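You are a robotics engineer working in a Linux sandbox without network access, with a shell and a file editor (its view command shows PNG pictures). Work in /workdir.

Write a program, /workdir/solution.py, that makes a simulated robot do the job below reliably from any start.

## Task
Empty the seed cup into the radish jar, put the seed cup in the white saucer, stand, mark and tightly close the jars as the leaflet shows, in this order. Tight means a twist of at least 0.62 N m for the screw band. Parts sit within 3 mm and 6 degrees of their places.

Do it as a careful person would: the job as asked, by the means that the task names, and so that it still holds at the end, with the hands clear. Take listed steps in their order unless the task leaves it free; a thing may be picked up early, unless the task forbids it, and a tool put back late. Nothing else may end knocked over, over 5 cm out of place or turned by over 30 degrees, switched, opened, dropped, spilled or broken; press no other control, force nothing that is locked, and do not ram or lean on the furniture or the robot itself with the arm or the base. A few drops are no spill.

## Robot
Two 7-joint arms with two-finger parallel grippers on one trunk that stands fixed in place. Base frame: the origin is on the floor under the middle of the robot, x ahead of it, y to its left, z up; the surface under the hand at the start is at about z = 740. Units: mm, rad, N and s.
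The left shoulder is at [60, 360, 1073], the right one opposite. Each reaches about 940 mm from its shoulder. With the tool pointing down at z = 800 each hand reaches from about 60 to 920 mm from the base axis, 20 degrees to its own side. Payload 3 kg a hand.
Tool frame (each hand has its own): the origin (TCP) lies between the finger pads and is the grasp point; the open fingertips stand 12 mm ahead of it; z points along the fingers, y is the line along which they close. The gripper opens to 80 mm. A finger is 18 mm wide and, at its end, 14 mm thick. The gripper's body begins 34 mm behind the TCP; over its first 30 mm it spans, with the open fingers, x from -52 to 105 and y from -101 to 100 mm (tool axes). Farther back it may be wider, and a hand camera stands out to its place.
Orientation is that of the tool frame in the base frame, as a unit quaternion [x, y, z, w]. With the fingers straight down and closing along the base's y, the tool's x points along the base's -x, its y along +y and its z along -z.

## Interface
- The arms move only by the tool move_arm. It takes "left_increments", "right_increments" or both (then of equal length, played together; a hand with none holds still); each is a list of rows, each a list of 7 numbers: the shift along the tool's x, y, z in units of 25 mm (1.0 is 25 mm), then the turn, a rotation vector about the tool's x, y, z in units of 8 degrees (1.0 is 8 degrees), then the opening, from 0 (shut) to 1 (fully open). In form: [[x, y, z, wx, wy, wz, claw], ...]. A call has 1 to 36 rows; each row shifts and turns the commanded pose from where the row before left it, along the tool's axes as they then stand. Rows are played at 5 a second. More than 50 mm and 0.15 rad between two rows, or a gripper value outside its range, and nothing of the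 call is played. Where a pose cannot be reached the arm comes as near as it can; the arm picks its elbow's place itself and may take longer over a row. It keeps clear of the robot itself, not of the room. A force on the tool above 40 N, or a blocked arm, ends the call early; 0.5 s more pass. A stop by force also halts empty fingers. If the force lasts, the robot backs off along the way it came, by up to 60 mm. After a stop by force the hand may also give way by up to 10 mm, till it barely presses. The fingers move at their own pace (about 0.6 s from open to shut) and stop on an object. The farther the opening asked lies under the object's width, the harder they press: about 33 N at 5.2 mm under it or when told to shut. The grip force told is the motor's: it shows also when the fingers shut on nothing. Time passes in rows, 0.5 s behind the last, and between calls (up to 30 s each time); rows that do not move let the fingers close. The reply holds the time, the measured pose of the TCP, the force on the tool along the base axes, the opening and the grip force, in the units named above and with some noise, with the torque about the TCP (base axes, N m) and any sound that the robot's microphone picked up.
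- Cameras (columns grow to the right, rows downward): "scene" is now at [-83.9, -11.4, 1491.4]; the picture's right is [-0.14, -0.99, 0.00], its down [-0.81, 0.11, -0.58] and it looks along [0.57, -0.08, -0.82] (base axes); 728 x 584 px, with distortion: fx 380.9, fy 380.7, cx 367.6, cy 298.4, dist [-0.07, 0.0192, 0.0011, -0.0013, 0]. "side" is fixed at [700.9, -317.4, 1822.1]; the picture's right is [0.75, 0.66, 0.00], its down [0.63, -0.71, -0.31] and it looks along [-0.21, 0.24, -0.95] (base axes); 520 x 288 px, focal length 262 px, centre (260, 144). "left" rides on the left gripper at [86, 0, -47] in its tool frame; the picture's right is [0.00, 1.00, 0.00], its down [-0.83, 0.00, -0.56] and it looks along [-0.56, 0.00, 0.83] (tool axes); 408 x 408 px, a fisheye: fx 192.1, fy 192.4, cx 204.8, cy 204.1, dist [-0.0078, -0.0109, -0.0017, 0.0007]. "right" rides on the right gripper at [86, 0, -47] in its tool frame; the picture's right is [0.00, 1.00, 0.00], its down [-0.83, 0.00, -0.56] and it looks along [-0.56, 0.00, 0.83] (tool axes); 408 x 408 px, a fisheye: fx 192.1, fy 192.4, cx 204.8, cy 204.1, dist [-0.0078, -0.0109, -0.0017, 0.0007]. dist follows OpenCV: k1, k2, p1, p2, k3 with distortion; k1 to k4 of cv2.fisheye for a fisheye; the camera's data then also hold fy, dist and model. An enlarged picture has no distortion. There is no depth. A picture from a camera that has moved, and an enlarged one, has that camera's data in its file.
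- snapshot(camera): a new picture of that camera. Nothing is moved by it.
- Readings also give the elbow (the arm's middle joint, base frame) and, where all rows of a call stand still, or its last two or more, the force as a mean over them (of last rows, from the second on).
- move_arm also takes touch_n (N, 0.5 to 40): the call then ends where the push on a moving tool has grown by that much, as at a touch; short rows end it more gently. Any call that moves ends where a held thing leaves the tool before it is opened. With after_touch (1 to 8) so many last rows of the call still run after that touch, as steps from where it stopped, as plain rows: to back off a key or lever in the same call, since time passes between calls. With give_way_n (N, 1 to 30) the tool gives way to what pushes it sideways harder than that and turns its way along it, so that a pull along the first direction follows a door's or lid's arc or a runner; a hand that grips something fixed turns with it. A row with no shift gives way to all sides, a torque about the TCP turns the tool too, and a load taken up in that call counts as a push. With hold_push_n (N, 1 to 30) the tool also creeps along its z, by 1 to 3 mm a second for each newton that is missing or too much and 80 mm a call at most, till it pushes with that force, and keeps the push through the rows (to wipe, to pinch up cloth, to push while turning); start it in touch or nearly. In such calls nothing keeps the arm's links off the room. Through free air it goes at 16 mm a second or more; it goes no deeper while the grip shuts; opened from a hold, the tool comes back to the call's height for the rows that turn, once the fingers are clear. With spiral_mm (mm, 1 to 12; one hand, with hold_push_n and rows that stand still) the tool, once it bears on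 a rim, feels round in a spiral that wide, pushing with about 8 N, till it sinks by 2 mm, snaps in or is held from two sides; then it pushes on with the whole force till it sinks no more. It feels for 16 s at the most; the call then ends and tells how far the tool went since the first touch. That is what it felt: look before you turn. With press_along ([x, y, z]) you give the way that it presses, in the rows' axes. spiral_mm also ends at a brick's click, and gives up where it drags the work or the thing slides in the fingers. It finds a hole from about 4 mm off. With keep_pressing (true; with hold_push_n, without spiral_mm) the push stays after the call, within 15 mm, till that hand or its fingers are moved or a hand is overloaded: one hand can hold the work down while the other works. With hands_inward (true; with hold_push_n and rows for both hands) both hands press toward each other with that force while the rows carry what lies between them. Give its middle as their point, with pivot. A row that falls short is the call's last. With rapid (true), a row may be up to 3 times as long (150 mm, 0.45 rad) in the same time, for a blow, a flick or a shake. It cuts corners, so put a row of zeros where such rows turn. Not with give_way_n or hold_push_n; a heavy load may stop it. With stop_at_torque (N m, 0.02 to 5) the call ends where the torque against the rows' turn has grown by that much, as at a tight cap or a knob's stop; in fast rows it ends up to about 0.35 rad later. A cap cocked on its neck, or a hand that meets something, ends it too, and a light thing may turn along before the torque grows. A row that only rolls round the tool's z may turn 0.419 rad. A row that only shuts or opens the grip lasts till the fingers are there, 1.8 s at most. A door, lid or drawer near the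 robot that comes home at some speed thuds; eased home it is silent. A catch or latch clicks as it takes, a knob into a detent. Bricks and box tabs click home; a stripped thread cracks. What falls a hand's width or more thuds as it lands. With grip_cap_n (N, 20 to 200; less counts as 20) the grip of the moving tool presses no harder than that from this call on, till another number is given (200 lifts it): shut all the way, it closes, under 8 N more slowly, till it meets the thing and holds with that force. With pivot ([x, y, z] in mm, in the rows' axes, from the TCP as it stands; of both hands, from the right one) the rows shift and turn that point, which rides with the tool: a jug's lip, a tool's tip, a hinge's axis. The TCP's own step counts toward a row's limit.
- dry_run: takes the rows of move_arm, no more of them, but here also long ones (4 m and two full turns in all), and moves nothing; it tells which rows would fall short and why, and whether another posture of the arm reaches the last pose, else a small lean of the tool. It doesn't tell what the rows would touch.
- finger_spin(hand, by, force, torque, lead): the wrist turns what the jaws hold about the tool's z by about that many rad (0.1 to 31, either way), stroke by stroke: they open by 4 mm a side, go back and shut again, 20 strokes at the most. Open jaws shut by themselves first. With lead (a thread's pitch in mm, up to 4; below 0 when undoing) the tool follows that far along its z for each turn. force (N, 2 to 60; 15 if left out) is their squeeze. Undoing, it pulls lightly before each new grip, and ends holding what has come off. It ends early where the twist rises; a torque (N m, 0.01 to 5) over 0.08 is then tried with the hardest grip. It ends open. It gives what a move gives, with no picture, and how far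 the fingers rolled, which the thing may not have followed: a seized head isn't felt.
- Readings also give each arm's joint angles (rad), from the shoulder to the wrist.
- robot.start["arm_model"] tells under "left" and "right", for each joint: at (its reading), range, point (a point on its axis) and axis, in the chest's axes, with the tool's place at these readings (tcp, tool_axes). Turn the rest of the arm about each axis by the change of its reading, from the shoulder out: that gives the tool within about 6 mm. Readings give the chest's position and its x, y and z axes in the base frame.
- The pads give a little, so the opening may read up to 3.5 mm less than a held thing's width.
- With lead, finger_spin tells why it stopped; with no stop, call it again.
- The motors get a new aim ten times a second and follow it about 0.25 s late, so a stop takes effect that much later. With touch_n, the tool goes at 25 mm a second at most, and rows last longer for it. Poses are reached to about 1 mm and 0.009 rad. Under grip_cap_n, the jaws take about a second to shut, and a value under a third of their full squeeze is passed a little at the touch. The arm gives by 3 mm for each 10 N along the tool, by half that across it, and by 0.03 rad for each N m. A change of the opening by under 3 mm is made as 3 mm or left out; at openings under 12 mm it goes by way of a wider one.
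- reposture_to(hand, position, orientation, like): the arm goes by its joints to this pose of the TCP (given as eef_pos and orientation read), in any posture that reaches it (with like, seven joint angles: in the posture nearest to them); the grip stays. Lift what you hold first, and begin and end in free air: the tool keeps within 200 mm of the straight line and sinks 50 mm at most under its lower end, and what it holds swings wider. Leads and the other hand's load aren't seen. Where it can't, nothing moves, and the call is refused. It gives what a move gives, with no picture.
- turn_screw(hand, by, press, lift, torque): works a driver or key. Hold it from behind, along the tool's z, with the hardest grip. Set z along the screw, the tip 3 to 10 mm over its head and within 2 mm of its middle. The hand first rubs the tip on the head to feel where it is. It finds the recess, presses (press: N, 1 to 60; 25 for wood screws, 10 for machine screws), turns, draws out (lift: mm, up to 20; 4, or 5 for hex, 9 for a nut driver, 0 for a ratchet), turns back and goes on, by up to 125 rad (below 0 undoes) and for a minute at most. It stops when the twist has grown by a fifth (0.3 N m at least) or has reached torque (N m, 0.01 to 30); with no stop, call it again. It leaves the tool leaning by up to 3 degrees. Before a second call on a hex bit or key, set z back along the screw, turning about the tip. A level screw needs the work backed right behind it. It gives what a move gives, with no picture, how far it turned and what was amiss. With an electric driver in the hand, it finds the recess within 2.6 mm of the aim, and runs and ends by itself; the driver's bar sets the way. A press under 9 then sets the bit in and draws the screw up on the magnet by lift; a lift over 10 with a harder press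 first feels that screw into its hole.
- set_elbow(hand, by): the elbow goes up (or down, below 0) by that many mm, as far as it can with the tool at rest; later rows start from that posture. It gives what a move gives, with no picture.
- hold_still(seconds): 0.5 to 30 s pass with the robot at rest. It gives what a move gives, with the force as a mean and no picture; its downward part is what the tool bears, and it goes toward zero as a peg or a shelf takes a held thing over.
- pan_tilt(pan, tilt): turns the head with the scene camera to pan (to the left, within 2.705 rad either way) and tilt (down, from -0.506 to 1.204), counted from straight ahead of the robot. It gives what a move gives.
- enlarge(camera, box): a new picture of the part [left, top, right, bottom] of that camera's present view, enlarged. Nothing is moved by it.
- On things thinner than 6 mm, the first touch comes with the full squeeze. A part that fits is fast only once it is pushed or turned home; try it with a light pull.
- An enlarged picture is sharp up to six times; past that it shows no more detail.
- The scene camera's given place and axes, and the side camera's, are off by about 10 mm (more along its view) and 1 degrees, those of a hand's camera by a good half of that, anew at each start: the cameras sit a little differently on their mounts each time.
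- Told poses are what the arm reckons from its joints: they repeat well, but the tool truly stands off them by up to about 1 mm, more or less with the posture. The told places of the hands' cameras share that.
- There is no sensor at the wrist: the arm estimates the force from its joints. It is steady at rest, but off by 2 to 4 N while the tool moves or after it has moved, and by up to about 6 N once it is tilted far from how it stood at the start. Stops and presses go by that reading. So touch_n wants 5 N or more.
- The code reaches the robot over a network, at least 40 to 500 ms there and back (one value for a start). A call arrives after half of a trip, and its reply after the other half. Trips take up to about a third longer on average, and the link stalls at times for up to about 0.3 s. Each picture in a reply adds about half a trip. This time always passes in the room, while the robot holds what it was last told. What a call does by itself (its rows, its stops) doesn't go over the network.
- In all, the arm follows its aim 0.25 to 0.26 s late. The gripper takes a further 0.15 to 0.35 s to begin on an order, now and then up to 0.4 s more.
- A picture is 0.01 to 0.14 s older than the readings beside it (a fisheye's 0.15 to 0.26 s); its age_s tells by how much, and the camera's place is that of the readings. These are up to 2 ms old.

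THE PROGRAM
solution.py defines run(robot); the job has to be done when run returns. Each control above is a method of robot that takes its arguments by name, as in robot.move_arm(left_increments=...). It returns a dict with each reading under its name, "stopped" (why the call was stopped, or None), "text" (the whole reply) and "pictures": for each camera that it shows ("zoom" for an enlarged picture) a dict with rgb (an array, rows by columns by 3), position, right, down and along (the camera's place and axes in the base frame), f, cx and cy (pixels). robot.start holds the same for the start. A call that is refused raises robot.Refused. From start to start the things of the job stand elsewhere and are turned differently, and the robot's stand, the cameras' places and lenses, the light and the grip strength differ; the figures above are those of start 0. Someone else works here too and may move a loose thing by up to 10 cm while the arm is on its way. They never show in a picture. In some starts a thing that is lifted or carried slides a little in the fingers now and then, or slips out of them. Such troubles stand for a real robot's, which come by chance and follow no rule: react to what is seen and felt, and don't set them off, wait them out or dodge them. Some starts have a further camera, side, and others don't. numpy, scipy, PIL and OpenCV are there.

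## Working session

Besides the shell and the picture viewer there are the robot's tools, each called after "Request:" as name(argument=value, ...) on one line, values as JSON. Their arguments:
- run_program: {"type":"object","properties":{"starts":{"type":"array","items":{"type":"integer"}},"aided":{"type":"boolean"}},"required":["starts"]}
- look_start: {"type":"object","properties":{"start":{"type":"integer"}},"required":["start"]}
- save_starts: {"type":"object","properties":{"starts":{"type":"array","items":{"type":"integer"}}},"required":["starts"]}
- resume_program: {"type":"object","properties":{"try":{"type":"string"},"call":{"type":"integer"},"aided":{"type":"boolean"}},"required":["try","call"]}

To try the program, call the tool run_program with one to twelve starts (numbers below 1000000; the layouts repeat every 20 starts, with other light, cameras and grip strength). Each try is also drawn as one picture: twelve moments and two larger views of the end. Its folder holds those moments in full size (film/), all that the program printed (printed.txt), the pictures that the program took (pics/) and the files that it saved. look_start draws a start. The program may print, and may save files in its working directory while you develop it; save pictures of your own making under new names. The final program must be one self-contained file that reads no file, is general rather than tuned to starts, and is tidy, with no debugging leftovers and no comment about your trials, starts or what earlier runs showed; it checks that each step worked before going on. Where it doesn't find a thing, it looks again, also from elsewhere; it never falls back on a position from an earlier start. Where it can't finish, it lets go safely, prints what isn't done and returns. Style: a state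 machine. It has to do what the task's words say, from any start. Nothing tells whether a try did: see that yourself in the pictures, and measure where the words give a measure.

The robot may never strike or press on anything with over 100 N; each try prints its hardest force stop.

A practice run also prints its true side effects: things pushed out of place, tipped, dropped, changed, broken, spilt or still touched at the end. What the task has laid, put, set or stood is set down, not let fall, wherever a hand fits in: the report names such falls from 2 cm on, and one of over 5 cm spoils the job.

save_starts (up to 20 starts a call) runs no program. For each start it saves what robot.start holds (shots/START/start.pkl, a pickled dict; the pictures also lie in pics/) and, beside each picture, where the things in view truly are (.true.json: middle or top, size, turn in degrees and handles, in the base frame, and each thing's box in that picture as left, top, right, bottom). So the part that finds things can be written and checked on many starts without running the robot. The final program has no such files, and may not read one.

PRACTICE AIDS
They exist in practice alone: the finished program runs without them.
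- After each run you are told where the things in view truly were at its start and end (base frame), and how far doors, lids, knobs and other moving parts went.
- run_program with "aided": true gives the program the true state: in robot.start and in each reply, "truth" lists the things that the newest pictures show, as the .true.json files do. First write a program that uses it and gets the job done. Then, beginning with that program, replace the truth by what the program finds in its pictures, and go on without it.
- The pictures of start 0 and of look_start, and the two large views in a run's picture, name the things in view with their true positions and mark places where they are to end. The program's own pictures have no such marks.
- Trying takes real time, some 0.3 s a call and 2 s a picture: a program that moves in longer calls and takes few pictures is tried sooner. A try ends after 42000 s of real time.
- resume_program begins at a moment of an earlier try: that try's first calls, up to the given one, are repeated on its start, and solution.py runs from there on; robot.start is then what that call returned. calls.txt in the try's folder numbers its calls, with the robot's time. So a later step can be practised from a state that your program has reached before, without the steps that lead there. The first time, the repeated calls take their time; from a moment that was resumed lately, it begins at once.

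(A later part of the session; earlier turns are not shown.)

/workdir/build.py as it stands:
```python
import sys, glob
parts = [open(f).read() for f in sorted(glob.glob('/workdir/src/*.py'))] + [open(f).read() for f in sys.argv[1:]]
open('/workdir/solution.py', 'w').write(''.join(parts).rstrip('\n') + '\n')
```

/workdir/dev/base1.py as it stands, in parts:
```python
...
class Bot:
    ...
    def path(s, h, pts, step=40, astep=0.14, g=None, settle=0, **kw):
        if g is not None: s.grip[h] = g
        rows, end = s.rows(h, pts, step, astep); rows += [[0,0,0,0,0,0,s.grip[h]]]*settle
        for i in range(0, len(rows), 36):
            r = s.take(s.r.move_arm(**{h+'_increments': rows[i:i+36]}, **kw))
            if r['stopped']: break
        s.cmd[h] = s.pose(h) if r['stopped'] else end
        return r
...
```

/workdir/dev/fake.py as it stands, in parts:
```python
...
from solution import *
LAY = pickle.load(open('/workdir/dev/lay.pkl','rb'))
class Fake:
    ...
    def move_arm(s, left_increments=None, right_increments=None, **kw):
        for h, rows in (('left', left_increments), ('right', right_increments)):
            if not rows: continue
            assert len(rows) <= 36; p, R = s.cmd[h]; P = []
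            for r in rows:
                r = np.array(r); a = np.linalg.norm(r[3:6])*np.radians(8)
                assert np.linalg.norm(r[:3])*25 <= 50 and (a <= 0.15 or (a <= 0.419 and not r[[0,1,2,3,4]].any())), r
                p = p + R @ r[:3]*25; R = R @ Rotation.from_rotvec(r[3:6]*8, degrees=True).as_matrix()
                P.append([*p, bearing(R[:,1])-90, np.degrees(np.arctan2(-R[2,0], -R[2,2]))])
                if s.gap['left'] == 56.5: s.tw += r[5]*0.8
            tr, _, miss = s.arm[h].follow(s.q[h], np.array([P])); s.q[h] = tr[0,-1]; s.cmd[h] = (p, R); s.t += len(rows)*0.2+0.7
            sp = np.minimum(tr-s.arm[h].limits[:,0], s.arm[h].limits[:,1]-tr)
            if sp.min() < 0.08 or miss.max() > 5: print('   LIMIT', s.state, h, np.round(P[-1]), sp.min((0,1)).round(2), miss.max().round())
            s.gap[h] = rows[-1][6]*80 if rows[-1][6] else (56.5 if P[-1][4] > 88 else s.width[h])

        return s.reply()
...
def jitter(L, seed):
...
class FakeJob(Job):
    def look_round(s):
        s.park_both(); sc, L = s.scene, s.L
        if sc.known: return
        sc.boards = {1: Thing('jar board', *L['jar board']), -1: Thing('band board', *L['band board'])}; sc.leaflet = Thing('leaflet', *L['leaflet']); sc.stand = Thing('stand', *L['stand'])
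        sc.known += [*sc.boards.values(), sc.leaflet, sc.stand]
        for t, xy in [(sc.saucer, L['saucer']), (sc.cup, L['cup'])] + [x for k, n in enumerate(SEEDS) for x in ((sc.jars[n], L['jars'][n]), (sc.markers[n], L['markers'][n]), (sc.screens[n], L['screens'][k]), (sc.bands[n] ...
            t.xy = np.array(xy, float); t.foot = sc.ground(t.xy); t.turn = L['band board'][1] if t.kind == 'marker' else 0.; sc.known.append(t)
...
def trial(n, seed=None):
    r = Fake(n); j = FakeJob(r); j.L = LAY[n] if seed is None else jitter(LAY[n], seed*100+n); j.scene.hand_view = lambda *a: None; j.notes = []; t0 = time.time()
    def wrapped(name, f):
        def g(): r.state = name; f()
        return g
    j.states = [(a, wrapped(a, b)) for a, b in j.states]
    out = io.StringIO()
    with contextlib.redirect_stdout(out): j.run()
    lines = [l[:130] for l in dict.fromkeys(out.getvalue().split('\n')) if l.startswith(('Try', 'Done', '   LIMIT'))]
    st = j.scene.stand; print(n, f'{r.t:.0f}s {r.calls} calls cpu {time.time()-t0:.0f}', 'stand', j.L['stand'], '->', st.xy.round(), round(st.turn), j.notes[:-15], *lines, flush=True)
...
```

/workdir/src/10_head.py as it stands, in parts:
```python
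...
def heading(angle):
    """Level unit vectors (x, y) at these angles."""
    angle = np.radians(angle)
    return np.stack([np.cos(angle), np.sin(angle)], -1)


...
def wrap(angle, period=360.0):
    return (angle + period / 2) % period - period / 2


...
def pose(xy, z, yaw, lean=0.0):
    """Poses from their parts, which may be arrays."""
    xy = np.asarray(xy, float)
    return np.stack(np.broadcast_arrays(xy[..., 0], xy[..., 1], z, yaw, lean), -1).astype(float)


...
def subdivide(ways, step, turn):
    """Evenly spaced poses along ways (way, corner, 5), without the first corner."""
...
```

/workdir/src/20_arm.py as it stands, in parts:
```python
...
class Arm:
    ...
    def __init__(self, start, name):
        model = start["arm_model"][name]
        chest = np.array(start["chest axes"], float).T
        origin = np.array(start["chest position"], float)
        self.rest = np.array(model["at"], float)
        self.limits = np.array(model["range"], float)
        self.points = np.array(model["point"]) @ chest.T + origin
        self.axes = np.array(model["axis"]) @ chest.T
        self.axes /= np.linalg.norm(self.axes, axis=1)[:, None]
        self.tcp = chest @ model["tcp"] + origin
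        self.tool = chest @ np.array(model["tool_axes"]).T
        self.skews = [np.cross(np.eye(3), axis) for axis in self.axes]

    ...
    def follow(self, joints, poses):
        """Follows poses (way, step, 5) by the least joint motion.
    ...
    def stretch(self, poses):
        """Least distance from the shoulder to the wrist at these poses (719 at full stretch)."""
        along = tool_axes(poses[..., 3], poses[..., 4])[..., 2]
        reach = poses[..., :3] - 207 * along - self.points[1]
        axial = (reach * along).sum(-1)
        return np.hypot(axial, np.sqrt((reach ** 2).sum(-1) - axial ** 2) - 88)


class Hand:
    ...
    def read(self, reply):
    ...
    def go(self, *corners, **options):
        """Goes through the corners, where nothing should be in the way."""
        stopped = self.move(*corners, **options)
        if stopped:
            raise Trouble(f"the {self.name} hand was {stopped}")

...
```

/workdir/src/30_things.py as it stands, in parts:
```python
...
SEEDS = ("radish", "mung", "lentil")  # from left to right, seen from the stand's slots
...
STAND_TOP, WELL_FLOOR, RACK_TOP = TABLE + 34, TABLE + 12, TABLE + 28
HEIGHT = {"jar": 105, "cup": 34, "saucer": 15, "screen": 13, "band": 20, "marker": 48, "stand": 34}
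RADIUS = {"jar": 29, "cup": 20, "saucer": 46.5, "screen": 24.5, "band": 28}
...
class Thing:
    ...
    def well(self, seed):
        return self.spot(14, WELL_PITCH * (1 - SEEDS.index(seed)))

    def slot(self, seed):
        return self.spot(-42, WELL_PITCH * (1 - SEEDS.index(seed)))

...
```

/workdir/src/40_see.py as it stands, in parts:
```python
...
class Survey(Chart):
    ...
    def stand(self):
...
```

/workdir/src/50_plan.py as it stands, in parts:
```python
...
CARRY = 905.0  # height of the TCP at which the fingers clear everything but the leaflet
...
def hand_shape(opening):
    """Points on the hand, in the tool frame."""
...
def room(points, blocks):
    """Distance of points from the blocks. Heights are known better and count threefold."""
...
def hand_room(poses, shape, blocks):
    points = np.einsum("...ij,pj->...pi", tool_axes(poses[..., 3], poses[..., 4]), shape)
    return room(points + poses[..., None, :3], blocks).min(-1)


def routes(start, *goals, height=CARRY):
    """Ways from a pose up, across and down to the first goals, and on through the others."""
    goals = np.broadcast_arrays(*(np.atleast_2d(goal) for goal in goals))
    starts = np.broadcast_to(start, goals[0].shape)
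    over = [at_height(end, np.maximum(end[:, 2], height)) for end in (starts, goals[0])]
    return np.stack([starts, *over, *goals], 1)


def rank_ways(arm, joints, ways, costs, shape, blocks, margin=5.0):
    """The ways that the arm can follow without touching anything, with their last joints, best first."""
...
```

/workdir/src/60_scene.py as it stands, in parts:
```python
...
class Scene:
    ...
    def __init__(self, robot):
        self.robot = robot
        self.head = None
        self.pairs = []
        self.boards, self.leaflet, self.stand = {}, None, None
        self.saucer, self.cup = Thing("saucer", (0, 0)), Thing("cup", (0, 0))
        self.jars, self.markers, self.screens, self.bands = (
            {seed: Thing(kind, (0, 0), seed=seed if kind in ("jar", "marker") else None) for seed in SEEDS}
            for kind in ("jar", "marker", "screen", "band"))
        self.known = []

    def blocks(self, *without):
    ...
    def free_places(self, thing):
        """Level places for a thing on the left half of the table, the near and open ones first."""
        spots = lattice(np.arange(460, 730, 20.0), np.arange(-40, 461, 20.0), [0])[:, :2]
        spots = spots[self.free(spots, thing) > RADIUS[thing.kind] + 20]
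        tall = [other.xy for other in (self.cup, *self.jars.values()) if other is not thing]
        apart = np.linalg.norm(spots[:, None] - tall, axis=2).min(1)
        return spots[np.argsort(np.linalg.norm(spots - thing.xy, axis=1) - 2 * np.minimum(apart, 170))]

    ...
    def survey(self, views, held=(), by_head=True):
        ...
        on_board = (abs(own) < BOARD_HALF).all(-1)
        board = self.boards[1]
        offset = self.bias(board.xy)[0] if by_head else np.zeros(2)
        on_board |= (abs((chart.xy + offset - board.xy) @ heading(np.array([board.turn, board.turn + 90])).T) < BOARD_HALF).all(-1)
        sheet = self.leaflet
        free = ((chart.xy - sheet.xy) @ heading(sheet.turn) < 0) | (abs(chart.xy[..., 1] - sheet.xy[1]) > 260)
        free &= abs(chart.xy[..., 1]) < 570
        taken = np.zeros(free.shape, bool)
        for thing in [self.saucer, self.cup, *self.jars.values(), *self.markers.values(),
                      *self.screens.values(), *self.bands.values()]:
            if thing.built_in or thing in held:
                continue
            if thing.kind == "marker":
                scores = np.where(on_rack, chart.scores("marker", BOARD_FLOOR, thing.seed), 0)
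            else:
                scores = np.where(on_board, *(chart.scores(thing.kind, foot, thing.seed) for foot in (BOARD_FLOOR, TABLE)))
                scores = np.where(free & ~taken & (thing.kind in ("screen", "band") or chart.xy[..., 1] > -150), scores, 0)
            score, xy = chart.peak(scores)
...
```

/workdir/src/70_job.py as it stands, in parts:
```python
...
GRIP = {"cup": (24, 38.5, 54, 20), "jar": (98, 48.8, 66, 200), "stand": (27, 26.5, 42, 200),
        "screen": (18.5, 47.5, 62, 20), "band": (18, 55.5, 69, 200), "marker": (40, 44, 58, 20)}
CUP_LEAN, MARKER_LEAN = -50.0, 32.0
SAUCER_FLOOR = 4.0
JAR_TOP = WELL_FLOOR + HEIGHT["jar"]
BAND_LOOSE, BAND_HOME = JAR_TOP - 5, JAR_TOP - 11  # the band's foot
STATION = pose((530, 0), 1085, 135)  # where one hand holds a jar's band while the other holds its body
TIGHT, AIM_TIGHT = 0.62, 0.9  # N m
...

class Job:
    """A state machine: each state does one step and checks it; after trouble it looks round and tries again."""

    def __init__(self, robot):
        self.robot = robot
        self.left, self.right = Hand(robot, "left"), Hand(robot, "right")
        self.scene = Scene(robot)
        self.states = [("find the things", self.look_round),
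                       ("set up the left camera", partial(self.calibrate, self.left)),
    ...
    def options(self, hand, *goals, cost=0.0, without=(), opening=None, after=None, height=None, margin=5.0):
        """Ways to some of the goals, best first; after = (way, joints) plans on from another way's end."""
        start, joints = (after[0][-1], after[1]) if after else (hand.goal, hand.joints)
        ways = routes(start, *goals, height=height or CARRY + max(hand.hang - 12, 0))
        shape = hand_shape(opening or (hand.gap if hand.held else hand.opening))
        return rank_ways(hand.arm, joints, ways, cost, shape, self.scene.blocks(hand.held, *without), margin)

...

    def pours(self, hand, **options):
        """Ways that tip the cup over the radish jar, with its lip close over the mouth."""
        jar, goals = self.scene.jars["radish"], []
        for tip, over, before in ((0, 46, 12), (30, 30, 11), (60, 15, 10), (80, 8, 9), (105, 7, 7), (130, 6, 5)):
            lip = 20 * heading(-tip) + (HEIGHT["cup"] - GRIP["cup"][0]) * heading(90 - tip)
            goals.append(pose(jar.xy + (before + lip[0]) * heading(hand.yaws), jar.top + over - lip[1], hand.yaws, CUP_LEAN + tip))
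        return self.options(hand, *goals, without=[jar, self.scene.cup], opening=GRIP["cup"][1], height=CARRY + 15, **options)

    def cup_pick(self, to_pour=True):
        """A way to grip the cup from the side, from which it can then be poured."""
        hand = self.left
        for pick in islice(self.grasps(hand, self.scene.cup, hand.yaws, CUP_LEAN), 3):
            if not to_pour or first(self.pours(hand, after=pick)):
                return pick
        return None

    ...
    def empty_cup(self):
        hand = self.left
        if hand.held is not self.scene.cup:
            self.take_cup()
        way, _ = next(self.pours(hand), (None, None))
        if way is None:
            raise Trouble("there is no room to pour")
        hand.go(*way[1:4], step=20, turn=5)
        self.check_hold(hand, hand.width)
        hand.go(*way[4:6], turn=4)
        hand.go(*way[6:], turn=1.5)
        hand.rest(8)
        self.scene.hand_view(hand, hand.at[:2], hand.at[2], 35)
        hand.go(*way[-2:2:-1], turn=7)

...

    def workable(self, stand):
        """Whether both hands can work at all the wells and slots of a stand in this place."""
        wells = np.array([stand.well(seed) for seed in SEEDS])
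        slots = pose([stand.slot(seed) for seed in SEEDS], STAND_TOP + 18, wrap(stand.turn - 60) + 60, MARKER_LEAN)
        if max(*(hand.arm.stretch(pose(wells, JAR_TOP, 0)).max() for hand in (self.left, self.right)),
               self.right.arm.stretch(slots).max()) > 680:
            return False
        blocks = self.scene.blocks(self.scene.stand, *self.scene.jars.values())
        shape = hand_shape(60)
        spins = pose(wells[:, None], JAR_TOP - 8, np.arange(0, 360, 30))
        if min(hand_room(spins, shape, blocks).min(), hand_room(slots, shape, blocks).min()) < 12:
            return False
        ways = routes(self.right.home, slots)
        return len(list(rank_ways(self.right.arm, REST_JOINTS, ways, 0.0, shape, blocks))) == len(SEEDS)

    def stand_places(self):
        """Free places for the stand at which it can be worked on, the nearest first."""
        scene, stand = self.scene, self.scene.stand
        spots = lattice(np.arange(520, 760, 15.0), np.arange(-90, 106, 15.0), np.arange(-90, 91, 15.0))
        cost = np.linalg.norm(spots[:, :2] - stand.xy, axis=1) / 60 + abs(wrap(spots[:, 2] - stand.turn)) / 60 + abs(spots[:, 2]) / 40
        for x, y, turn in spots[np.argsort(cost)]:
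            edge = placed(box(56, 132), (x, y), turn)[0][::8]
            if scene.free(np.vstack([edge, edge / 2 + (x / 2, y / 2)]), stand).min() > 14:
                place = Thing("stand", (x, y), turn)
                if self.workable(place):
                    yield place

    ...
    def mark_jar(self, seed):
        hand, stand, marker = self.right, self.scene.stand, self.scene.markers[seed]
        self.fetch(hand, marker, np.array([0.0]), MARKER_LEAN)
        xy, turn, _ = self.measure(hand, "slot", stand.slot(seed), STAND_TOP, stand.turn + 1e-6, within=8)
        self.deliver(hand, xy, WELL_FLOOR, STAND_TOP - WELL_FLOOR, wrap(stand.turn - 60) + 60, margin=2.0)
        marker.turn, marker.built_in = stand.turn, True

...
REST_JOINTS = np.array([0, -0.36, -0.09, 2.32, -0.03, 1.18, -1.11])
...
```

```bash
cd /workdir && cat > dev/t6.py <<'E'
import sys; sys.path.insert(0,'/workdir/dev')
from fake import *
np.set_printoptions(precision=2, suppress=True, linewidth=220)
r = Fake(0); j = FakeJob(r); L, R = j.left, j.right
q0 = L.arm.follow(REST_JOINTS, np.array([[L.home]*5]))[0][0,-1]; print(q0, L.arm.limits.T)
res = []
for x in (480, 530, 580, 630, 680):
  for y in (-100, -50, 0, 50):
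    for z in (1000, 1085):
      for yaw in (-30, -45, -60, -75, -90):
        along = heading(yaw); hold = pose((x, y), z, yaw, 90); before = hold - [*(110*along), 0, 0, 0]
        ways = np.array([[L.home, before, hold]]); P = subdivide(ways, 25, 8); tr, lk, miss = L.arm.follow(q0, P)
        sp = np.minimum(tr - L.arm.limits[:,0], L.arm.limits[:,1]-tr)[0]
        res.append((sp.min(), x, y, z, yaw, np.abs(np.diff(tr[0],axis=0)).max(), L.arm.stretch(P).max(), lk[0,:,1,2].min(), tr[0,-1], lk[0,-1]))
for e in sorted(res, key=lambda e:-e[0])[:14]: print(np.round(e[:8],2), e[8], e[9].round().ravel())
E
OMP_NUM_THREADS=1 python3 dev/t6.py; ls runs/010*; grep -n "joint\|station\|yaw" runs/010*/printed.txt | head -20; ls runs/010*/*.py 2>/dev/null
```

```text
[ 0.   -0.36 -0.09  2.32 -0.03  1.18 -1.11] [[-2.86 -1.73 -2.86  0.1  -2.86 -0.58 -3.65]
 [ 2.86  1.73  2.86  3.04  2.86  3.12  2.08]]
[   0.71  680.     50.   1085.    -90.      0.16  542.02 1320.28] [ 0.33  0.46 -0.17  1.8   1.74  1.48 -2.26] [ 612.  257. 1141.  266.  305. 1320.]
[   0.7   680.      0.   1085.    -90.      0.15  553.7  1313.74] [ 0.37  0.49 -0.12  1.76  1.78  1.4  -2.25] [ 612.  207. 1140.  269.  289. 1314.]
[   0.7   680.    -50.   1085.    -90.      0.14  569.54 1304.03] [ 0.41  0.53 -0.07  1.69  1.81  1.31 -2.24] [ 611.  157. 1139.  274.  273. 1304.]
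[   0.7   680.   -100.   1085.    -90.      0.13  589.21 1290.59] [ 0.45  0.59 -0.02  1.59  1.84  1.23 -2.22] [ 610.  107. 1138.  280.  256. 1291.]
[   0.68  680.     50.   1000.    -90.      0.17  546.11 1287.03] [ 0.28  0.6  -0.11  1.79  1.75  1.49 -2.39] [ 620.  257. 1064.  300.  302. 1287.]
[   0.67  630.     50.   1085.    -90.      0.17  493.03 1345.44] [ 0.42  0.33 -0.25  2.    1.76  1.49 -2.32] [ 566.  257. 1145.  231.  305. 1345.]
[   0.67  680.      0.   1000.    -90.      0.16  557.7  1280.13] [ 0.32  0.63 -0.07  1.74  1.79  1.41 -2.38] [ 619.  207. 1064.  301.  285. 1280.]
[   0.67  680.    -50.   1000.    -90.      0.14  573.43 1269.86] [ 0.37  0.67 -0.02  1.67  1.83  1.33 -2.37] [ 619.  157. 1063.  304.  268. 1270.]
[   0.67  630.      0.   1085.    -90.      0.16  505.84 1339.79] [ 0.47  0.36 -0.19  1.95  1.81  1.41 -2.31] [ 565.  207. 1144.  235.  290. 1340.]
[   0.67  680.     50.   1085.    -75.      0.19  499.55 1343.38] [ 0.46  0.34 -0.24  1.97  1.97  1.26 -2.35] [ 566.  234. 1147.  232.  297. 1343.]
[   0.67  680.   -100.   1000.    -90.      0.14  592.97 1255.71] [ 0.41  0.72  0.02  1.58  1.85  1.25 -2.35] [ 617.  107. 1062.  308.  250. 1256.]
[   0.66  630.    -50.   1085.    -90.      0.15  523.13 1331.45] [ 0.5   0.4  -0.14  1.88  1.86  1.32 -2.31] [ 565.  157. 1144.  240.  274. 1331.]
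[   0.66  680.      0.   1085.    -75.      0.17  515.1  1336.41] [ 0.49  0.38 -0.18  1.91  2.02  1.18 -2.36] [ 567.  184. 1147.  237.  282. 1336.]
[   0.66  630.   -100.   1085.    -90.      0.14  544.48 1320.02] [ 0.53  0.46 -0.08  1.79  1.9   1.24 -2.3 ] [ 564.  107. 1143.  247.  257. 1320.]
calls.txt
film
film.png
pics
printed.txt
solution.py
26:station t 99.8 right [ 540.1   -1.5 1006.6] err [ 0.1 -1.5 -3.4] 0.4 F [-0.9, -1.6, -1.3] M [0.26, -0.25, -0.15] gap 54.7 26.9 q [0.927, 0.227, -0.302, 1.957, 0.087, 0.972, 1.37] 
runs/010_start2/solution.py
```

```bash
cd /workdir && sed -n 24,45p runs/010_start2/printed.txt | cut -c1-220; grep -n "station" -B3 -A22 runs/010_start2/solution.py | tail -40 | cut -c1-200
```

```text
     screw band [633.0, -77.0, 856.0] 67.0 0 [845.0, 866.0]
up a bit t 94.9 right [631.8 -78.6 870.4] err [-0.7 -0.6 -4.6] 0.3 F [-1.0, -1.1, -4.1] M [0.13, -0.33, -0.2] gap 54.7 27.0 q [0.756, 0.552, -0.321, 1.869, 0.244, 0.764, 2.047] 
station t 99.8 right [ 540.1   -1.5 1006.6] err [ 0.1 -1.5 -3.4] 0.4 F [-0.9, -1.6, -1.3] M [0.26, -0.25, -0.15] gap 54.7 26.9 q [0.927, 0.227, -0.302, 1.957, 0.087, 0.972, 1.37] 
pre t 106.8 left [465.4  74.5 921.9] err [-1.06  0.96 -0.1 ] 0.1 F [-0.5, -0.8, -4.7] M [-0.31, -0.57, -0.59] gap 79.8 0.1 q [-0.681, 0.41, 1.065, 2.742, 2.709, 1.244, -3.386] 
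at t 111.0 left [536.4   3.8 921.6] err [-0.77  0.97 -0.4 ] 0.1 F [-1.6, -1.3, -3.3] M [-0.25, -0.3, -0.55] gap 79.8 0.0 q [-0.447, 0.616, 0.949, 2.428, 2.763, 1.091, -3.482] 
held t 113.7 left [536.    3.4 921.5] err [-1.17  0.57 -0.5 ] 0.1 F [-1.9, -2.1, -3.6] M [-0.33, -0.14, -0.5] gap 56.4 26.9 q [-0.447, 0.616, 0.949, 2.428, 2.763, 1.091, -3.482] 
top t 113.7 right [ 540.3   -1.4 1006.2] err [ 0.3 -1.4 -3.8] 0.4 F [-0.3, -1.4, -1.4] M [0.35, -0.57, -0.15] gap 54.7 27.0 q [0.925, 0.227, -0.3, 1.957, 0.087, 0.969, 1.361] 
     sprouting screen [541.0, -1.0, 1002.0] -139.0 0 [995.0, 1008.0]
     lentil jar [540.0, -1.0, 949.0] 59.0 0 [896.0, 1001.0]
     screw band [540.0, -1.0, 1000.0] 122.0 0 [989.0, 1010.0]
 t 116.1 right [ 540.2   -1.2 1006.1] err [0. 0. 0.] 0.0 F [0.0, -1.3, -1.1] M [0.19, -0.5, 0.47] gap 54.7 26.3 q [0.932, 0.23, -0.307, 1.953, 0.087, 0.976, 1.459] 
    t 116.1 left [535.6   3.7 921.4] err [-1.57  0.87 -0.6 ] 1.4 F [-0.4, -1.8, -2.7] M [-0.21, 0.0, -1.43] gap 56.4 26.6 q [-0.45, 0.614, 0.949, 2.423, 2.733, 1.075, -3.461] 
 t 118.1 right [ 540.4   -1.3 1006.4] err [0. 0. 0.] 0.0 F [-0.7, -3.3, -2.5] M [0.37, -0.43, 0.85] gap 54.7 26.0 q [0.937, 0.232, -0.314, 1.951, 0.093, 0.979, 1.548] 
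    t 118.1 left [535.6   3.9 921.6] err [-1.57  1.07 -0.4 ] 1.9 F [-0.1, -0.2, -2.3] M [-0.18, -0.2, -1.62] gap 56.2 26.8 q [-0.454, 0.616, 0.948, 2.423, 2.717, 1.075, -3.454] 
     sprouting screen [541.0, -1.0, 1002.0] -144.0 0 [995.0, 1008.0]
     lentil jar [540.0, -2.0, 949.0] 55.0 0 [896.0, 1001.0]
     screw band [541.0, -2.0, 1000.0] 114.0 0 [990.0, 1010.0]
 t 120.5 right [ 539.9   -0.7 1006.7] err [0. 0. 0.] 0.0 F [-0.2, 1.3, -2.2] M [0.26, -0.51, 0.39] gap 55.3 26.7 q [0.946, 0.229, -0.323, 1.957, 0.093, 0.972, 1.656] 
    t 120.5 left [536.3   3.3 921.9] err [-0.87  0.47 -0.1 ] 1.4 F [-1.2, -4.1, -2.9] M [-0.18, -0.35, -1.26] gap 56.4 27.0 q [-0.449, 0.613, 0.948, 2.421, 2.733, 1.073, -3.464] 
 t 122.6 right [ 540.4   -0.4 1006.4] err [0. 0. 0.] 0.0 F [1.2, 0.7, -0.2] M [0.19, -0.7, 0.14] gap 55.5 27.0 q [0.955, 0.23, -0.33, 1.953, 0.094, 0.972, 1.758] 
    t 122.6 left [536.3   4.  921.6] err [-0.87  1.17 -0.4 ] 1.0 F [-2.5, -3.6, -3.4] M [-0.08, -0.09, -0.97] gap 56.4 27.4 q [-0.449, 0.614, 0.948, 2.424, 2.74, 1.08, -3.468] 
     sprouting screen [542.0, -1.0, 1002.0] -145.0 0 [995.0, 1008.0]
73-    b.grip[h] = 0
74-    b.go(h, Z(W, 875), tilt(-100), step=5); b.show(h, 'up a bit')
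75-    S = np.array([540, 0, 1010.])
76:    b.go(h, Z(W, 1010), tilt(-100), step=20); b.go(h, S, tilt(-45), step=20, settle=3); b.show(h, 'station')
77-    # holder: heading -45, horizontal, camera down
78-    L = 'left'; Rh = tilt(-45, 90); G = S - [0, 0, 88] - 4*Rh[:, 2]
79-    b.path(L, [(G - 120*Rh[:, 2] + [0, 0, 40], tilt(-45, 45)), (G - 100*Rh[:, 2], Rh)], settle=2); b.show(L, 'pre')
80-    robot.snapshot(camera='left')
81-    b.go(L, G, Rh, step=8, settle=2); b.show(L, 'at'); robot.snapshot(camera='left')
82-    b.jaw(L, 0, 4); b.show(L, 'held'); b.show(h, 'top')
83-    nr(zoom(b, S - [0, 0, 50], 90))
84-    for k in range(14):
85-        mv(h, [[0,0,0,0,0,0.35,0]]*2 + [[0,0,0,0,0,0,0]]*4); b.show(L, '   ')
86-        if k % 2: nr(zoom(b, S - [0, 0, 50], 90))
87-    for k in range(3):
88-        mv(h, [[0,0,0,0,0,-0.35,0]] + [[0,0,0,0,0,0,0]]*4); b.show(L, '   ')
89-    nr(zoom(b, S - [0, 0, 50], 90))
```

View /workdir/runs/010_start2/film.png

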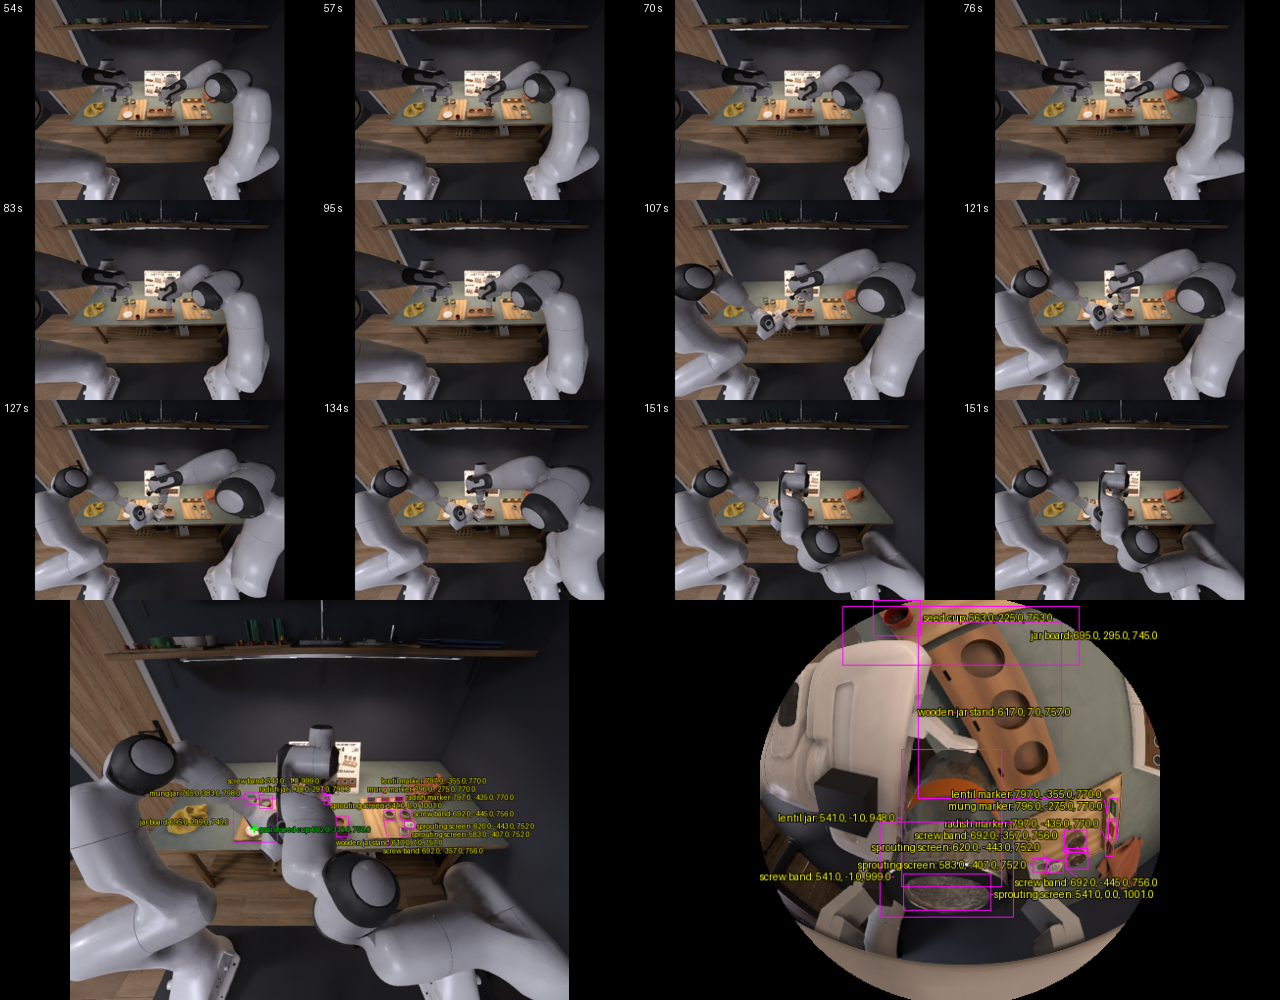

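```bash
cd /workdir && python3 - <<'E'
p='src/20_arm.py'; s=open(p).read()
s=s.replace('''        self.points = np.array(model["point"])''','''        self.limits[3, 0] = 0.68  # keeps the elbow from straightening
        self.points = np.array(model["point"])''')
open(p,'w').write(s)
p='src/70_job.py'; s=open(p).read()
s=s.replace("STATION = pose((530, 0), 1085, 135)","STATION = pose((620, 0), 1085, 105)")
a=s.index('    def workable(self'); b=s.index('    def stand_places(self')
s=s[:a]+'''    def workable(self, stand):
        """Whether both hands can do their work with the stand in this place and the jars in it."""
        scene, hand = self.scene, self.right
        wells = np.array([stand.well(seed) for seed in SEEDS])
        if max(arm.stretch(pose(wells, JAR_TOP, 0)).max() for arm in (self.left.arm, hand.arm)) > 692:
            return False
        blocks = scene.blocks(scene.stand, *scene.jars.values(), *scene.markers.values()) + stand.blocks()
        spins = pose(wells[:, None], JAR_TOP - 8, np.arange(0, 360, 30))
        if hand_room(spins, hand_shape(70), blocks).min() < 12:
            return False
        blocks += [(*well, 0, 0, 0, RADIUS["jar"], BAND_HOME + HEIGHT["band"]) for well in wells]
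        hang, _, opening, _ = GRIP["marker"]
        goals = [pose(stand.slot(seed), WELL_FLOOR + hang, marker_yaw(stand), MARKER_LEAN) for seed in SEEDS]
        goals += [pose(marker.xy, marker.foot + hang, marker_yaw(marker), MARKER_LEAN) for marker in scene.markers.values()]
        ways = rank_ways(hand.arm, REST_JOINTS, routes(hand.home, goals), 0.0, hand_shape(opening), blocks, margin=8.0)
        return len(list(ways)) == len(goals)

'''+s[b:]
s=s.replace("abs(spots[:, 2]) / 40","abs(spots[:, 2]) / 120")
s=s.replace("wrap(stand.turn - 60) + 60, margin=2.0)","marker_yaw(stand), margin=2.0)")
s=s.replace('''class Job:''','''def marker_yaw(holder):
    """The yaw at which the right hand faces a marker, or the stand's slots."""
    return wrap(holder.turn - 60) + 60


class Job:''')
open(p,'w').write(s)
p='dev/fake.py'; s=open(p).read()
s=s.replace("miss.max() > 5","miss.max() > 12").replace("if l.startswith(('Try', 'Done', '   LIMIT'))]","if l.startswith(('Try', 'Done', '   LIMIT'))]; lines = lines[:1] + lines[1:][-1:]")
open(p,'w').write(s)
E
cat > dev/ff.sh <<'E'
cd /workdir; python3 build.py
(OMP_NUM_THREADS=1 python3 dev/fake.py "range(0,20,2)" $1 > /tmp/a.txt 2>&1 & OMP_NUM_THREADS=1 python3 dev/fake.py "range(1,20,2)" $1 > /tmp/b.txt 2>&1; wait; cat /tmp/a.txt /tmp/b.txt | cut -c1-360)
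E
bash dev/ff.sh
```

```text
0 102s 41 calls cpu 18 stand ([697.0, -4.0], 8.0) -> [697.  -4.] 8 [] Trying to bring the stand within reach: there is no way to bring the stand within reach
2 96s 40 calls cpu 15 stand ([617.0, 8.0], 1.0) -> [617.   8.] 1 [] Trying to bring the stand within reach: there is no way to bring the stand within reach
4 110s 54 calls cpu 17 stand ([620.0, 46.0], 63.0) -> [620.  46.] 63 [] Trying to bring the stand within reach: there is no way to bring the stand within reach
6 99s 41 calls cpu 24 stand ([683.0, -16.0], -3.0) -> [683. -16.] -3 [] Trying to bring the stand within reach: there is no way to bring the stand within reach
8 13s 8 calls cpu 6 stand ([794.0, 59.0], 96.0) -> [794.  59.] 96 [] Trying to empty the seed cup into the radish jar: there is no way to make room at the radish jar
10 124s 54 calls cpu 15 stand ([709.0, -9.0], 26.0) -> [709.  -9.] 26 [] Trying to bring the stand within reach: there is no way to bring the stand within reach
12 92s 40 calls cpu 16 stand ([614.0, 45.0], 5.0) -> [614.  45.] 5 [] Trying to bring the stand within reach: there is no way to bring the stand within reach
14 118s 54 calls cpu 16 stand ([613.0, 60.0], 82.0) -> [613.  60.] 82 [] Trying to bring the stand within reach: there is no way to bring the stand within reach
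16 93s 40 calls cpu 16 stand ([705.0, 46.0], -4.0) -> [705.  46.] -4 [] Trying to bring the stand within reach: there is no way to bring the stand within reach
18 102s 41 calls cpu 14 stand ([728.0, 39.0], -1.0) -> [728.  39.] -1 [] Trying to bring the stand within reach: there is no way to bring the stand within reach
1 126s 56 calls cpu 18 stand ([615.0, -37.0], 104.0) -> [615. -37.] 104 [] Trying to bring the stand within reach: there is no way to bring the stand within reach
3 93s 41 calls cpu 23 stand ([572.0, 3.0], -90.0) -> [572.   3.] -90 [] Trying to bring the stand within reach: there is no way to bring the stand within reach
5 94s 42 calls cpu 23 stand ([556.0, -97.0], -90.0) -> [556. -97.] -90 [] Trying to bring the stand within reach: there is no way to bring the stand within reach
7 98s 41 calls cpu 23 stand ([601.0, -6.0], -39.0) -> [601.  -6.] -39 [] Trying to bring the stand within reach: there is no way to bring the stand within reach
9 95s 40 calls cpu 20 stand ([676.0, 48.0], 5.0) -> [676.  48.] 5 [] Trying to bring the stand within reach: there is no way to bring the stand within reach
11 93s 40 calls cpu 20 stand ([643.0, -5.0], -16.0) -> [643.  -5.] -16 [] Trying to bring the stand within reach: there is no way to bring the stand within reach
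13 146s 68 calls cpu 17 stand ([776.0, 0.0], 63.0) -> [776.   0.] 63 [] Trying to bring the stand within reach: there is no way to bring the stand within reach
15 99s 41 calls cpu 21 stand ([552.0, -12.0], 88.0) -> [552. -12.] 88 [] Trying to bring the stand within reach: there is no way to bring the stand within reach
17 92s 40 calls cpu 16 stand ([712.0, 35.0], -4.0) -> [712.  35.] -4 [] Trying to bring the stand within reach: there is no way to bring the stand within reach
19 127s 56 calls cpu 17 stand ([598.0, -81.0], -113.0) -> [598. -81.] -113 [] Trying to bring the stand within reach: there is no way to bring the stand within reach
```

```bash
cd /workdir && python3 - <<'E'
p='src/70_job.py'; s=open(p).read()
s=s.replace("blocks = scene.blocks(scene.stand, *scene.jars.values(), *scene.markers.values()) + stand.blocks()","blocks = scene.blocks(scene.stand, *scene.parts) + stand.blocks()")
open(p,'w').write(s)
p='src/60_scene.py'; s=open(p).read()
s=s.replace("        self.known = []\n","        self.parts = [thing for group in (self.jars, self.markers, self.screens, self.bands) for thing in group.values()]\n        self.known = []\n")
s=s.replace('''[self.saucer, self.cup, *self.jars.values(), *self.markers.values(),
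                      *self.screens.values(), *self.bands.values()]:''','[self.saucer, self.cup, *self.parts]:')
open(p,'w').write(s)
E
bash dev/ff.sh
```

```text
0 102s 41 calls cpu 18 stand ([697.0, -4.0], 8.0) -> [697.  -4.] 8 [] Trying to bring the stand within reach: there is no way to bring the stand within reach
2 96s 40 calls cpu 19 stand ([617.0, 8.0], 1.0) -> [617.   8.] 1 [] Trying to bring the stand within reach: there is no way to bring the stand within reach
4 110s 54 calls cpu 26 stand ([620.0, 46.0], 63.0) -> [620.  46.] 63 [] Trying to bring the stand within reach: there is no way to bring the stand within reach
6 99s 41 calls cpu 26 stand ([683.0, -16.0], -3.0) -> [683. -16.] -3 [] Trying to bring the stand within reach: there is no way to bring the stand within reach
8 13s 8 calls cpu 6 stand ([794.0, 59.0], 96.0) -> [794.  59.] 96 [] Trying to empty the seed cup into the radish jar: there is no way to make room at the radish jar
10 124s 54 calls cpu 16 stand ([709.0, -9.0], 26.0) -> [709.  -9.] 26 [] Trying to bring the stand within reach: there is no way to bring the stand within reach
12 92s 40 calls cpu 24 stand ([614.0, 45.0], 5.0) -> [614.  45.] 5 [] Trying to bring the stand within reach: there is no way to bring the stand within reach
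14 118s 54 calls cpu 27 stand ([613.0, 60.0], 82.0) -> [613.  60.] 82 [] Trying to bring the stand within reach: there is no way to bring the stand within reach
16 93s 40 calls cpu 28 stand ([705.0, 46.0], -4.0) -> [705.  46.] -4 [] Trying to bring the stand within reach: there is no way to bring the stand within reach
18 102s 41 calls cpu 15 stand ([728.0, 39.0], -1.0) -> [728.  39.] -1 [] Trying to bring the stand within reach: there is no way to bring the stand within reach
1 126s 56 calls cpu 25 stand ([615.0, -37.0], 104.0) -> [615. -37.] 104 [] Trying to bring the stand within reach: there is no way to bring the stand within reach
3 93s 41 calls cpu 25 stand ([572.0, 3.0], -90.0) -> [572.   3.] -90 [] Trying to bring the stand within reach: there is no way to bring the stand within reach
5 94s 42 calls cpu 51 stand ([556.0, -97.0], -90.0) -> [556. -97.] -90 [] Trying to bring the stand within reach: there is no way to bring the stand within reach
7 98s 41 calls cpu 58 stand ([601.0, -6.0], -39.0) -> [601.  -6.] -39 [] Trying to bring the stand within reach: there is no way to bring the stand within reach
9 95s 40 calls cpu 23 stand ([676.0, 48.0], 5.0) -> [676.  48.] 5 [] Trying to bring the stand within reach: there is no way to bring the stand within reach
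11 93s 40 calls cpu 39 stand ([643.0, -5.0], -16.0) -> [643.  -5.] -16 [] Trying to bring the stand within reach: there is no way to bring the stand within reach
13 146s 68 calls cpu 17 stand ([776.0, 0.0], 63.0) -> [776.   0.] 63 [] Trying to bring the stand within reach: there is no way to bring the stand within reach
15 99s 41 calls cpu 52 stand ([552.0, -12.0], 88.0) -> [552. -12.] 88 [] Trying to bring the stand within reach: there is no way to bring the stand within reach
17 92s 40 calls cpu 23 stand ([712.0, 35.0], -4.0) -> [712.  35.] -4 [] Trying to bring the stand within reach: there is no way to bring the stand within reach
19 127s 56 calls cpu 28 stand ([598.0, -81.0], -113.0) -> [598. -81.] -113 [] Trying to bring the stand within reach: there is no way to bring the stand within reach
```

```bash
cd /workdir && cat >> dev/fake.py <<'E'
def diag(arm, joints, ways, costs, shape, blocks, margin=5):
    poses = subdivide(ways, 25, 8); track, links, miss = arm.follow(joints, poses)
    sp = np.minimum(track - arm.limits[:, 0], arm.limits[:, 1] - track).min(1); f = lambda v: ' '.join(f'{x:4.0f}' for x in v)
    forearm = links[:, :, :1] + np.linspace(0, 0.6, 4)[:, None] * np.diff(links, axis=2); forearm = forearm[..., None, :] + 60 * np.vstack([np.eye(3), -np.eye(3)])
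    for k, v in dict(yaw=ways[:,-1,3], stretch=arm.stretch(ways).max(1), clear=hand_room(poses[:,5:], shape, blocks).min(1), spare=100*sp.min(1), which=sp.argmin(1)+1, miss=miss.max(1), jump=100*np.abs(np.diff(track, axis=1)).max((1, 2)), arm=room(forearm, blocks).min((1,2,3))).items(): print(f'{k:8}', f(v))
    print(); return iter([])
def setup(n, seed=None):
    r = Fake(n); j = FakeJob(r); j.L = LAY[n] if seed is None else jitter(LAY[n], seed*100+n); j.notes = []; r.state = ''; j.scene.hand_view = lambda *a: None; j.look_round(); return j
E
cat > dev/t5.py <<'E'
import sys; sys.path.insert(0,'/workdir/dev')
from fake import *
j = setup(2); keep = S.rank_ways; S.rank_ways = diag; j.workable(j.scene.stand); S.rank_ways = keep
j = setup(8); h = j.left; pick = j.cup_pick(False); print(pick[0][-1]); print(j.scene.free_places(j.scene.jars['radish'])[:5]); j.scene.jars['radish'].xy = np.array([680., 250]); S.rank_ways = diag; j.pours(h, after=pick)
E
OMP_NUM_THREADS=1 python3 dev/t5.py
```

```text
yaw         1    1    1   -1   -1   -1
stretch   540  485  438  572  578  571
clear       6    6    6    9    9    9
spare      30   14   -5   54   54   52
which       7    7    7    6    6    6
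miss        0    0    0    0    0    0
jump       21   24   29    6    8    6
arm        60   60   60   60   60   60

[590. 159. 764. 120. -50.]
[[720. 280.]
 [720. 300.]
 [700. 280.]
 [680. 280.]
 [660. 280.]]
yaw      -270 -255 -240 -225 -210 -195 -180 -165 -150 -135 -120 -105  -90  -75  -60  -45  -30  -15    0   15   30   45   60   75   90  105  120  135  150
stretch   633  686  735  775  805  821  817  797  763  719  669  614  607  655  697  731  754  765  762  747  720  683  639  590  633  686  735  775  805
clear       9   31   60   60   60   60   60   46   31    8   16   11   11   46   53   57   57   60   60   60   26    9   -2   -5    9   31   60   60   60
spare    -222 -212 -230 -316 -315 -121  -39  -48  -27  -14   26   16    1 -182 -194  -43  -31  -70  -47  -39 -200  -29  -26  -19  -15  -18  -31  -47  -64
which       5    5    5    6    6    6    4    4    4    4    4    4    4    4    4    4    4    6    6    4    4    7    7    7    7    7    7    7    7
miss      197  270  245  248  236  303  124  132  150    1    0    0    0    6   77   79   87  102  110   92   84    0    0    0    0    0   47  116  154
jump       34   34   65   90   90   53   78   45   31   30   15   13   12   22   32   33   38   41   42   58   56   17   14   14   14   17   40   33   54
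arm        32   60   35  -20   37   60   60   60   60   60   60   60   60   60   60   60   60   60   60   60   60   60   60   60   60   60   60   60   60
```

```bash
cd /workdir && python3 - <<'E'
p='src/70_job.py'; s=open(p).read()
s=s.replace("CUP_LEAN, MARKER_LEAN = -50.0, 32.0","CUP_LEAN, MARKER_LEAN = -50.0, 34.0")
s=s.replace("blocks, margin=8.0)","blocks, margin=7.0)")
a=s.index('    def pours(self'); b=s.index('    def cup_pick(self')
s=s[:a]+'''    def pours(self, hand, **options):
        """Ways that tip the cup over the radish jar, with its lip close over the mouth.

        While the cup is still nearly upright the hand may swing round it, to stay within reach.
        """
        jar, goals = self.scene.jars["radish"], []
        last, swings = (grid.ravel() for grid in np.meshgrid(hand.yaws, [0, 45, -45, 90, -90]))
        for tip, over, before in POUR:
            yaws = last + swings * max(1 - tip / 45, 0)
            lip = RADIUS["cup"] * heading(-tip) + (HEIGHT["cup"] - GRIP["cup"][0]) * heading(90 - tip)
            goals.append(pose(jar.xy + (before + lip[0]) * heading(yaws), jar.top + over - lip[1], yaws, CUP_LEAN + tip))
        return self.options(hand, *goals, without=[jar, self.scene.cup], opening=GRIP["cup"][1], height=CARRY + 15,
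                            cost=abs(swings) / 90, **options)

'''+s[b:]
s=s.replace("SAUCER_FLOOR = 4.0","""# The cup's tilt, the height of its lip over the jar's rim, and how far the lip stays short of the jar's axis.
POUR = ((0, 46, 12), (22, 34, 11), (45, 22, 10), (62, 14, 10), (80, 8, 9), (105, 7, 7), (130, 6, 5))
SAUCER_FLOOR = 4.0""")
s=s.replace('''        hand.go(*way[4:6], turn=4)
        hand.go(*way[6:], turn=1.5)''','''        hand.go(*way[4:6], turn=5)
        hand.go(*way[6:], turn=1.5)''')
open(p,'w').write(s)
E
bash dev/ff.sh
```

```text
0 572s 311 calls cpu 5 stand ([697.0, -4.0], 8.0) -> [685.   0.] 0 []    LIMIT tighten the radish jar right [ 699.   86. 1085. -255.   -0.] [ 2.35  0.59  2.16 -0.4   2.24  1.35  2.49] 7.0    LIMIT tighten the radish jar right [ 500. -400. 1120.   60.    0.] [ 2.48  0.07  2.43 -2.03  1.88  0.51  2.03] 0.0
2 673s 376 calls cpu 6 stand ([617.0, 8.0], 1.0) -> [625. -15.] 15 ['cup:-180/-50', 'stand:-179'] Done.
4 673s 376 calls cpu 6 stand ([620.0, 46.0], 63.0) -> [620.  46.] 63 ['radish jar:-60', 'cup:-75/-50'] Done.
6 667s 376 calls cpu 5 stand ([683.0, -16.0], -3.0) -> [655. -15.] 15 ['cup:-120/-50', 'stand:-3'] Done.
8 108s 41 calls cpu 15 stand ([794.0, 59.0], 96.0) -> [794.  59.] 96 [] Trying to bring the stand within reach: there is no way to bring the stand within reach
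10 125s 54 calls cpu 14 stand ([709.0, -9.0], 26.0) -> [709.  -9.] 26 [] Trying to bring the stand within reach: there is no way to bring the stand within reach
12 672s 376 calls cpu 4 stand ([614.0, 45.0], 5.0) -> [610.  60.] 15 ['cup:-30/-50', 'stand:-175'] Done.
14 810s 458 calls cpu 5 stand ([613.0, 60.0], 82.0) -> [613.  60.] 82 ['cup:-90', 'cup:90/-50', 'radish jar:75', 'mung jar:60', 'lentil jar:30']    LIMIT tighten the lentil jar right [ 700.   62. 1085. -225.   -0.] [2.18 0.83 2.7  0.06 2.73 1.57 1.82] 0.0    LIMIT tighten the lentil jar right [ 700.   62. 1085. -225.   -0.] [1.95 0.75 2.28 0.04 2.37 1.53 1.6
16 563s 311 calls cpu 4 stand ([705.0, 46.0], -4.0) -> [685.  30.] 15 []    LIMIT tighten the radish jar right [ 676.  117. 1085. -255.    0.] [ 2.23  0.66  2.72 -0.32  2.74  1.41  2.49] 7.0    LIMIT tighten the radish jar right [ 500. -400. 1120.   60.   -0.] [ 2.79 -0.    2.73 -2.06  2.5   0.36  2.31] 0.0
18 103s 41 calls cpu 12 stand ([728.0, 39.0], -1.0) -> [728.  39.] -1 [] Trying to bring the stand within reach: there is no way to bring the stand within reach
1 706s 394 calls cpu 9 stand ([615.0, -37.0], 104.0) -> [610. -30.] 75 ['radish jar:-60', 'cup:120/-50', 'stand:-76'] Trying to mark the lentil jar: the right hand has no room at the lentil marker Done.
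3 667s 376 calls cpu 8 stand ([572.0, 3.0], -90.0) -> [595.   0.] 45 ['cup:-120/-50', 'stand:-90'] Done.
5 718s 395 calls cpu 12 stand ([556.0, -97.0], -90.0) -> [580. -75.] 45 ['cup:-60/-50', 'stand:-90'] Trying to mark the radish jar: the right hand has no room to put the radish marker down Done.
7 687s 382 calls cpu 7 stand ([601.0, -6.0], -39.0) -> [610.   0.] 15 ['cup:-165/-50', 'stand:-219'] Trying to mark the mung jar: the right hand has no room at the mung marker Done.
9 705s 393 calls cpu 4 stand ([676.0, 48.0], 5.0) -> [670.  45.] 15 ['cup:-120/-50', 'stand:-175', 'radish jar:-165']    LIMIT tighten the radish jar right [ 661.  132. 1085. -255.   -0.] [ 2.36  0.64  2.1  -0.2   2.19  1.43  2.61] 4.0    LIMIT tighten the radish jar right [ 661.  132. 1085. -255.   -0.] [ 2.32  0.72  2.37 -0.13  2.43  1.48  2.58] 4.0
11 700s 393 calls cpu 4 stand ([643.0, -5.0], -16.0) -> [670.   0.] 0 ['cup:-165/-50', 'stand:-196', 'radish jar:-135']    LIMIT tighten the radish jar right [ 684.   86. 1085. -255.   -0.] [2.49 0.74 2.25 0.03 2.35 1.53 2.57] 0.0    LIMIT tighten the radish jar right [ 684.   86. 1085. -255.   -0.] [2.42 0.78 2.43 0.04 2.5  1.55 2.53] 0.0
13 579s 310 calls cpu 5 stand ([776.0, 0.0], 63.0) -> [685.   0.] 0 []    LIMIT tighten the radish jar right [ 699.   86. 1085. -255.    0.] [ 2.34  0.58  2.13 -0.42  2.22  1.34  2.48] 7.0    LIMIT tighten the radish jar right [ 500. -400. 1120.   60.    0.] [ 2.47  0.08  2.42 -2.03  1.86  0.52  2.03] 0.0
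15 657s 363 calls cpu 4 stand ([552.0, -12.0], 88.0) -> [552. -12.] 88 ['cup:75/-50']    LIMIT mark the lentil jar right [ 690. -332.  816.   -3.   34.] [2.05 0.91 2.05 0.75 0.84 0.45 1.96] 45.0 Done.
17 703s 393 calls cpu 4 stand ([712.0, 35.0], -4.0) -> [670.  15.] 0 ['cup:-60/-50', 'stand:-184', 'radish jar:-180']    LIMIT tighten the radish jar right [ 684.  101. 1085. -255.    0.] [ 2.36  0.73  2.41 -0.16  2.47  1.47  2.53] 3.0    LIMIT tighten the radish jar right [ 620.    0. 1085. -255.    0.] [2.42 0.94 2.46 0.21 2.61 1.63 2.48] 13.0
19 720s 394 calls cpu 8 stand ([598.0, -81.0], -113.0) -> [595. -75.] 90 ['cup:-120', 'cup:135/-50', 'stand:67'] Trying to mark the lentil jar: the right hand has no room at the lentil marker Done.
```

```bash
cd /workdir && cat > dev/t5.py <<'E'
import sys; sys.path.insert(0,'/workdir/dev')
from fake import *
np.set_printoptions(precision=2, suppress=True, linewidth=220)
def upto(n, name, seed=None):
    j = setup(n, seed)
    with contextlib.redirect_stdout(io.StringIO()):
        for a, f in j.states:
            if a == name: break
            f()
    return j, f
keep = S.rank_ways
for n in (8, 10, 18):
    j, f = upto(n, 'bring the stand within reach'); print(n, [(p.xy, p.turn) for p in islice(j.stand_places(), 4)], {k: v.xy.round() for k, v in j.scene.jars.items()})
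for n, name in ((1, 'mark the lentil jar'), (7, 'mark the mung jar')):
    j, f = upto(n, name); print(j.right.joints, j.right.goal); S.rank_ways = diag
    try: f()
    except Trouble as e: print(e)
    S.rank_ways = keep
E
OMP_NUM_THREADS=1 python3 dev/t5.py
```

```text
8 [] {'radish': array([820., 350.]), 'mung': array([775., 451.]), 'lentil': array([600.,  65.])}
10 [] {'radish': array([580.,   0.]), 'mung': array([778., 379.]), 'lentil': array([781., 203.])}
18 [] {'radish': array([603., 129.]), 'mung': array([834., 378.]), 'lentil': array([815., 257.])}
[ 0.59  0.54 -0.12  2.07  1.39  0.48 -2.07] [599.13 -70.57 818.    75.    34.  ]
yaw         0
stretch   477
clear       9
spare      54
which       6
miss        0
jump       20
arm        60

the right hand has no room at the lentil marker
[ 0.31  0.67  0.4   1.95 -1.66  0.41  1.84] [547.17  72.2  818.    15.    34.  ]
yaw         2
stretch   488
clear       9
spare      13
which       7
miss        0
jump       15
arm        60

the right hand has no room at the mung marker
```

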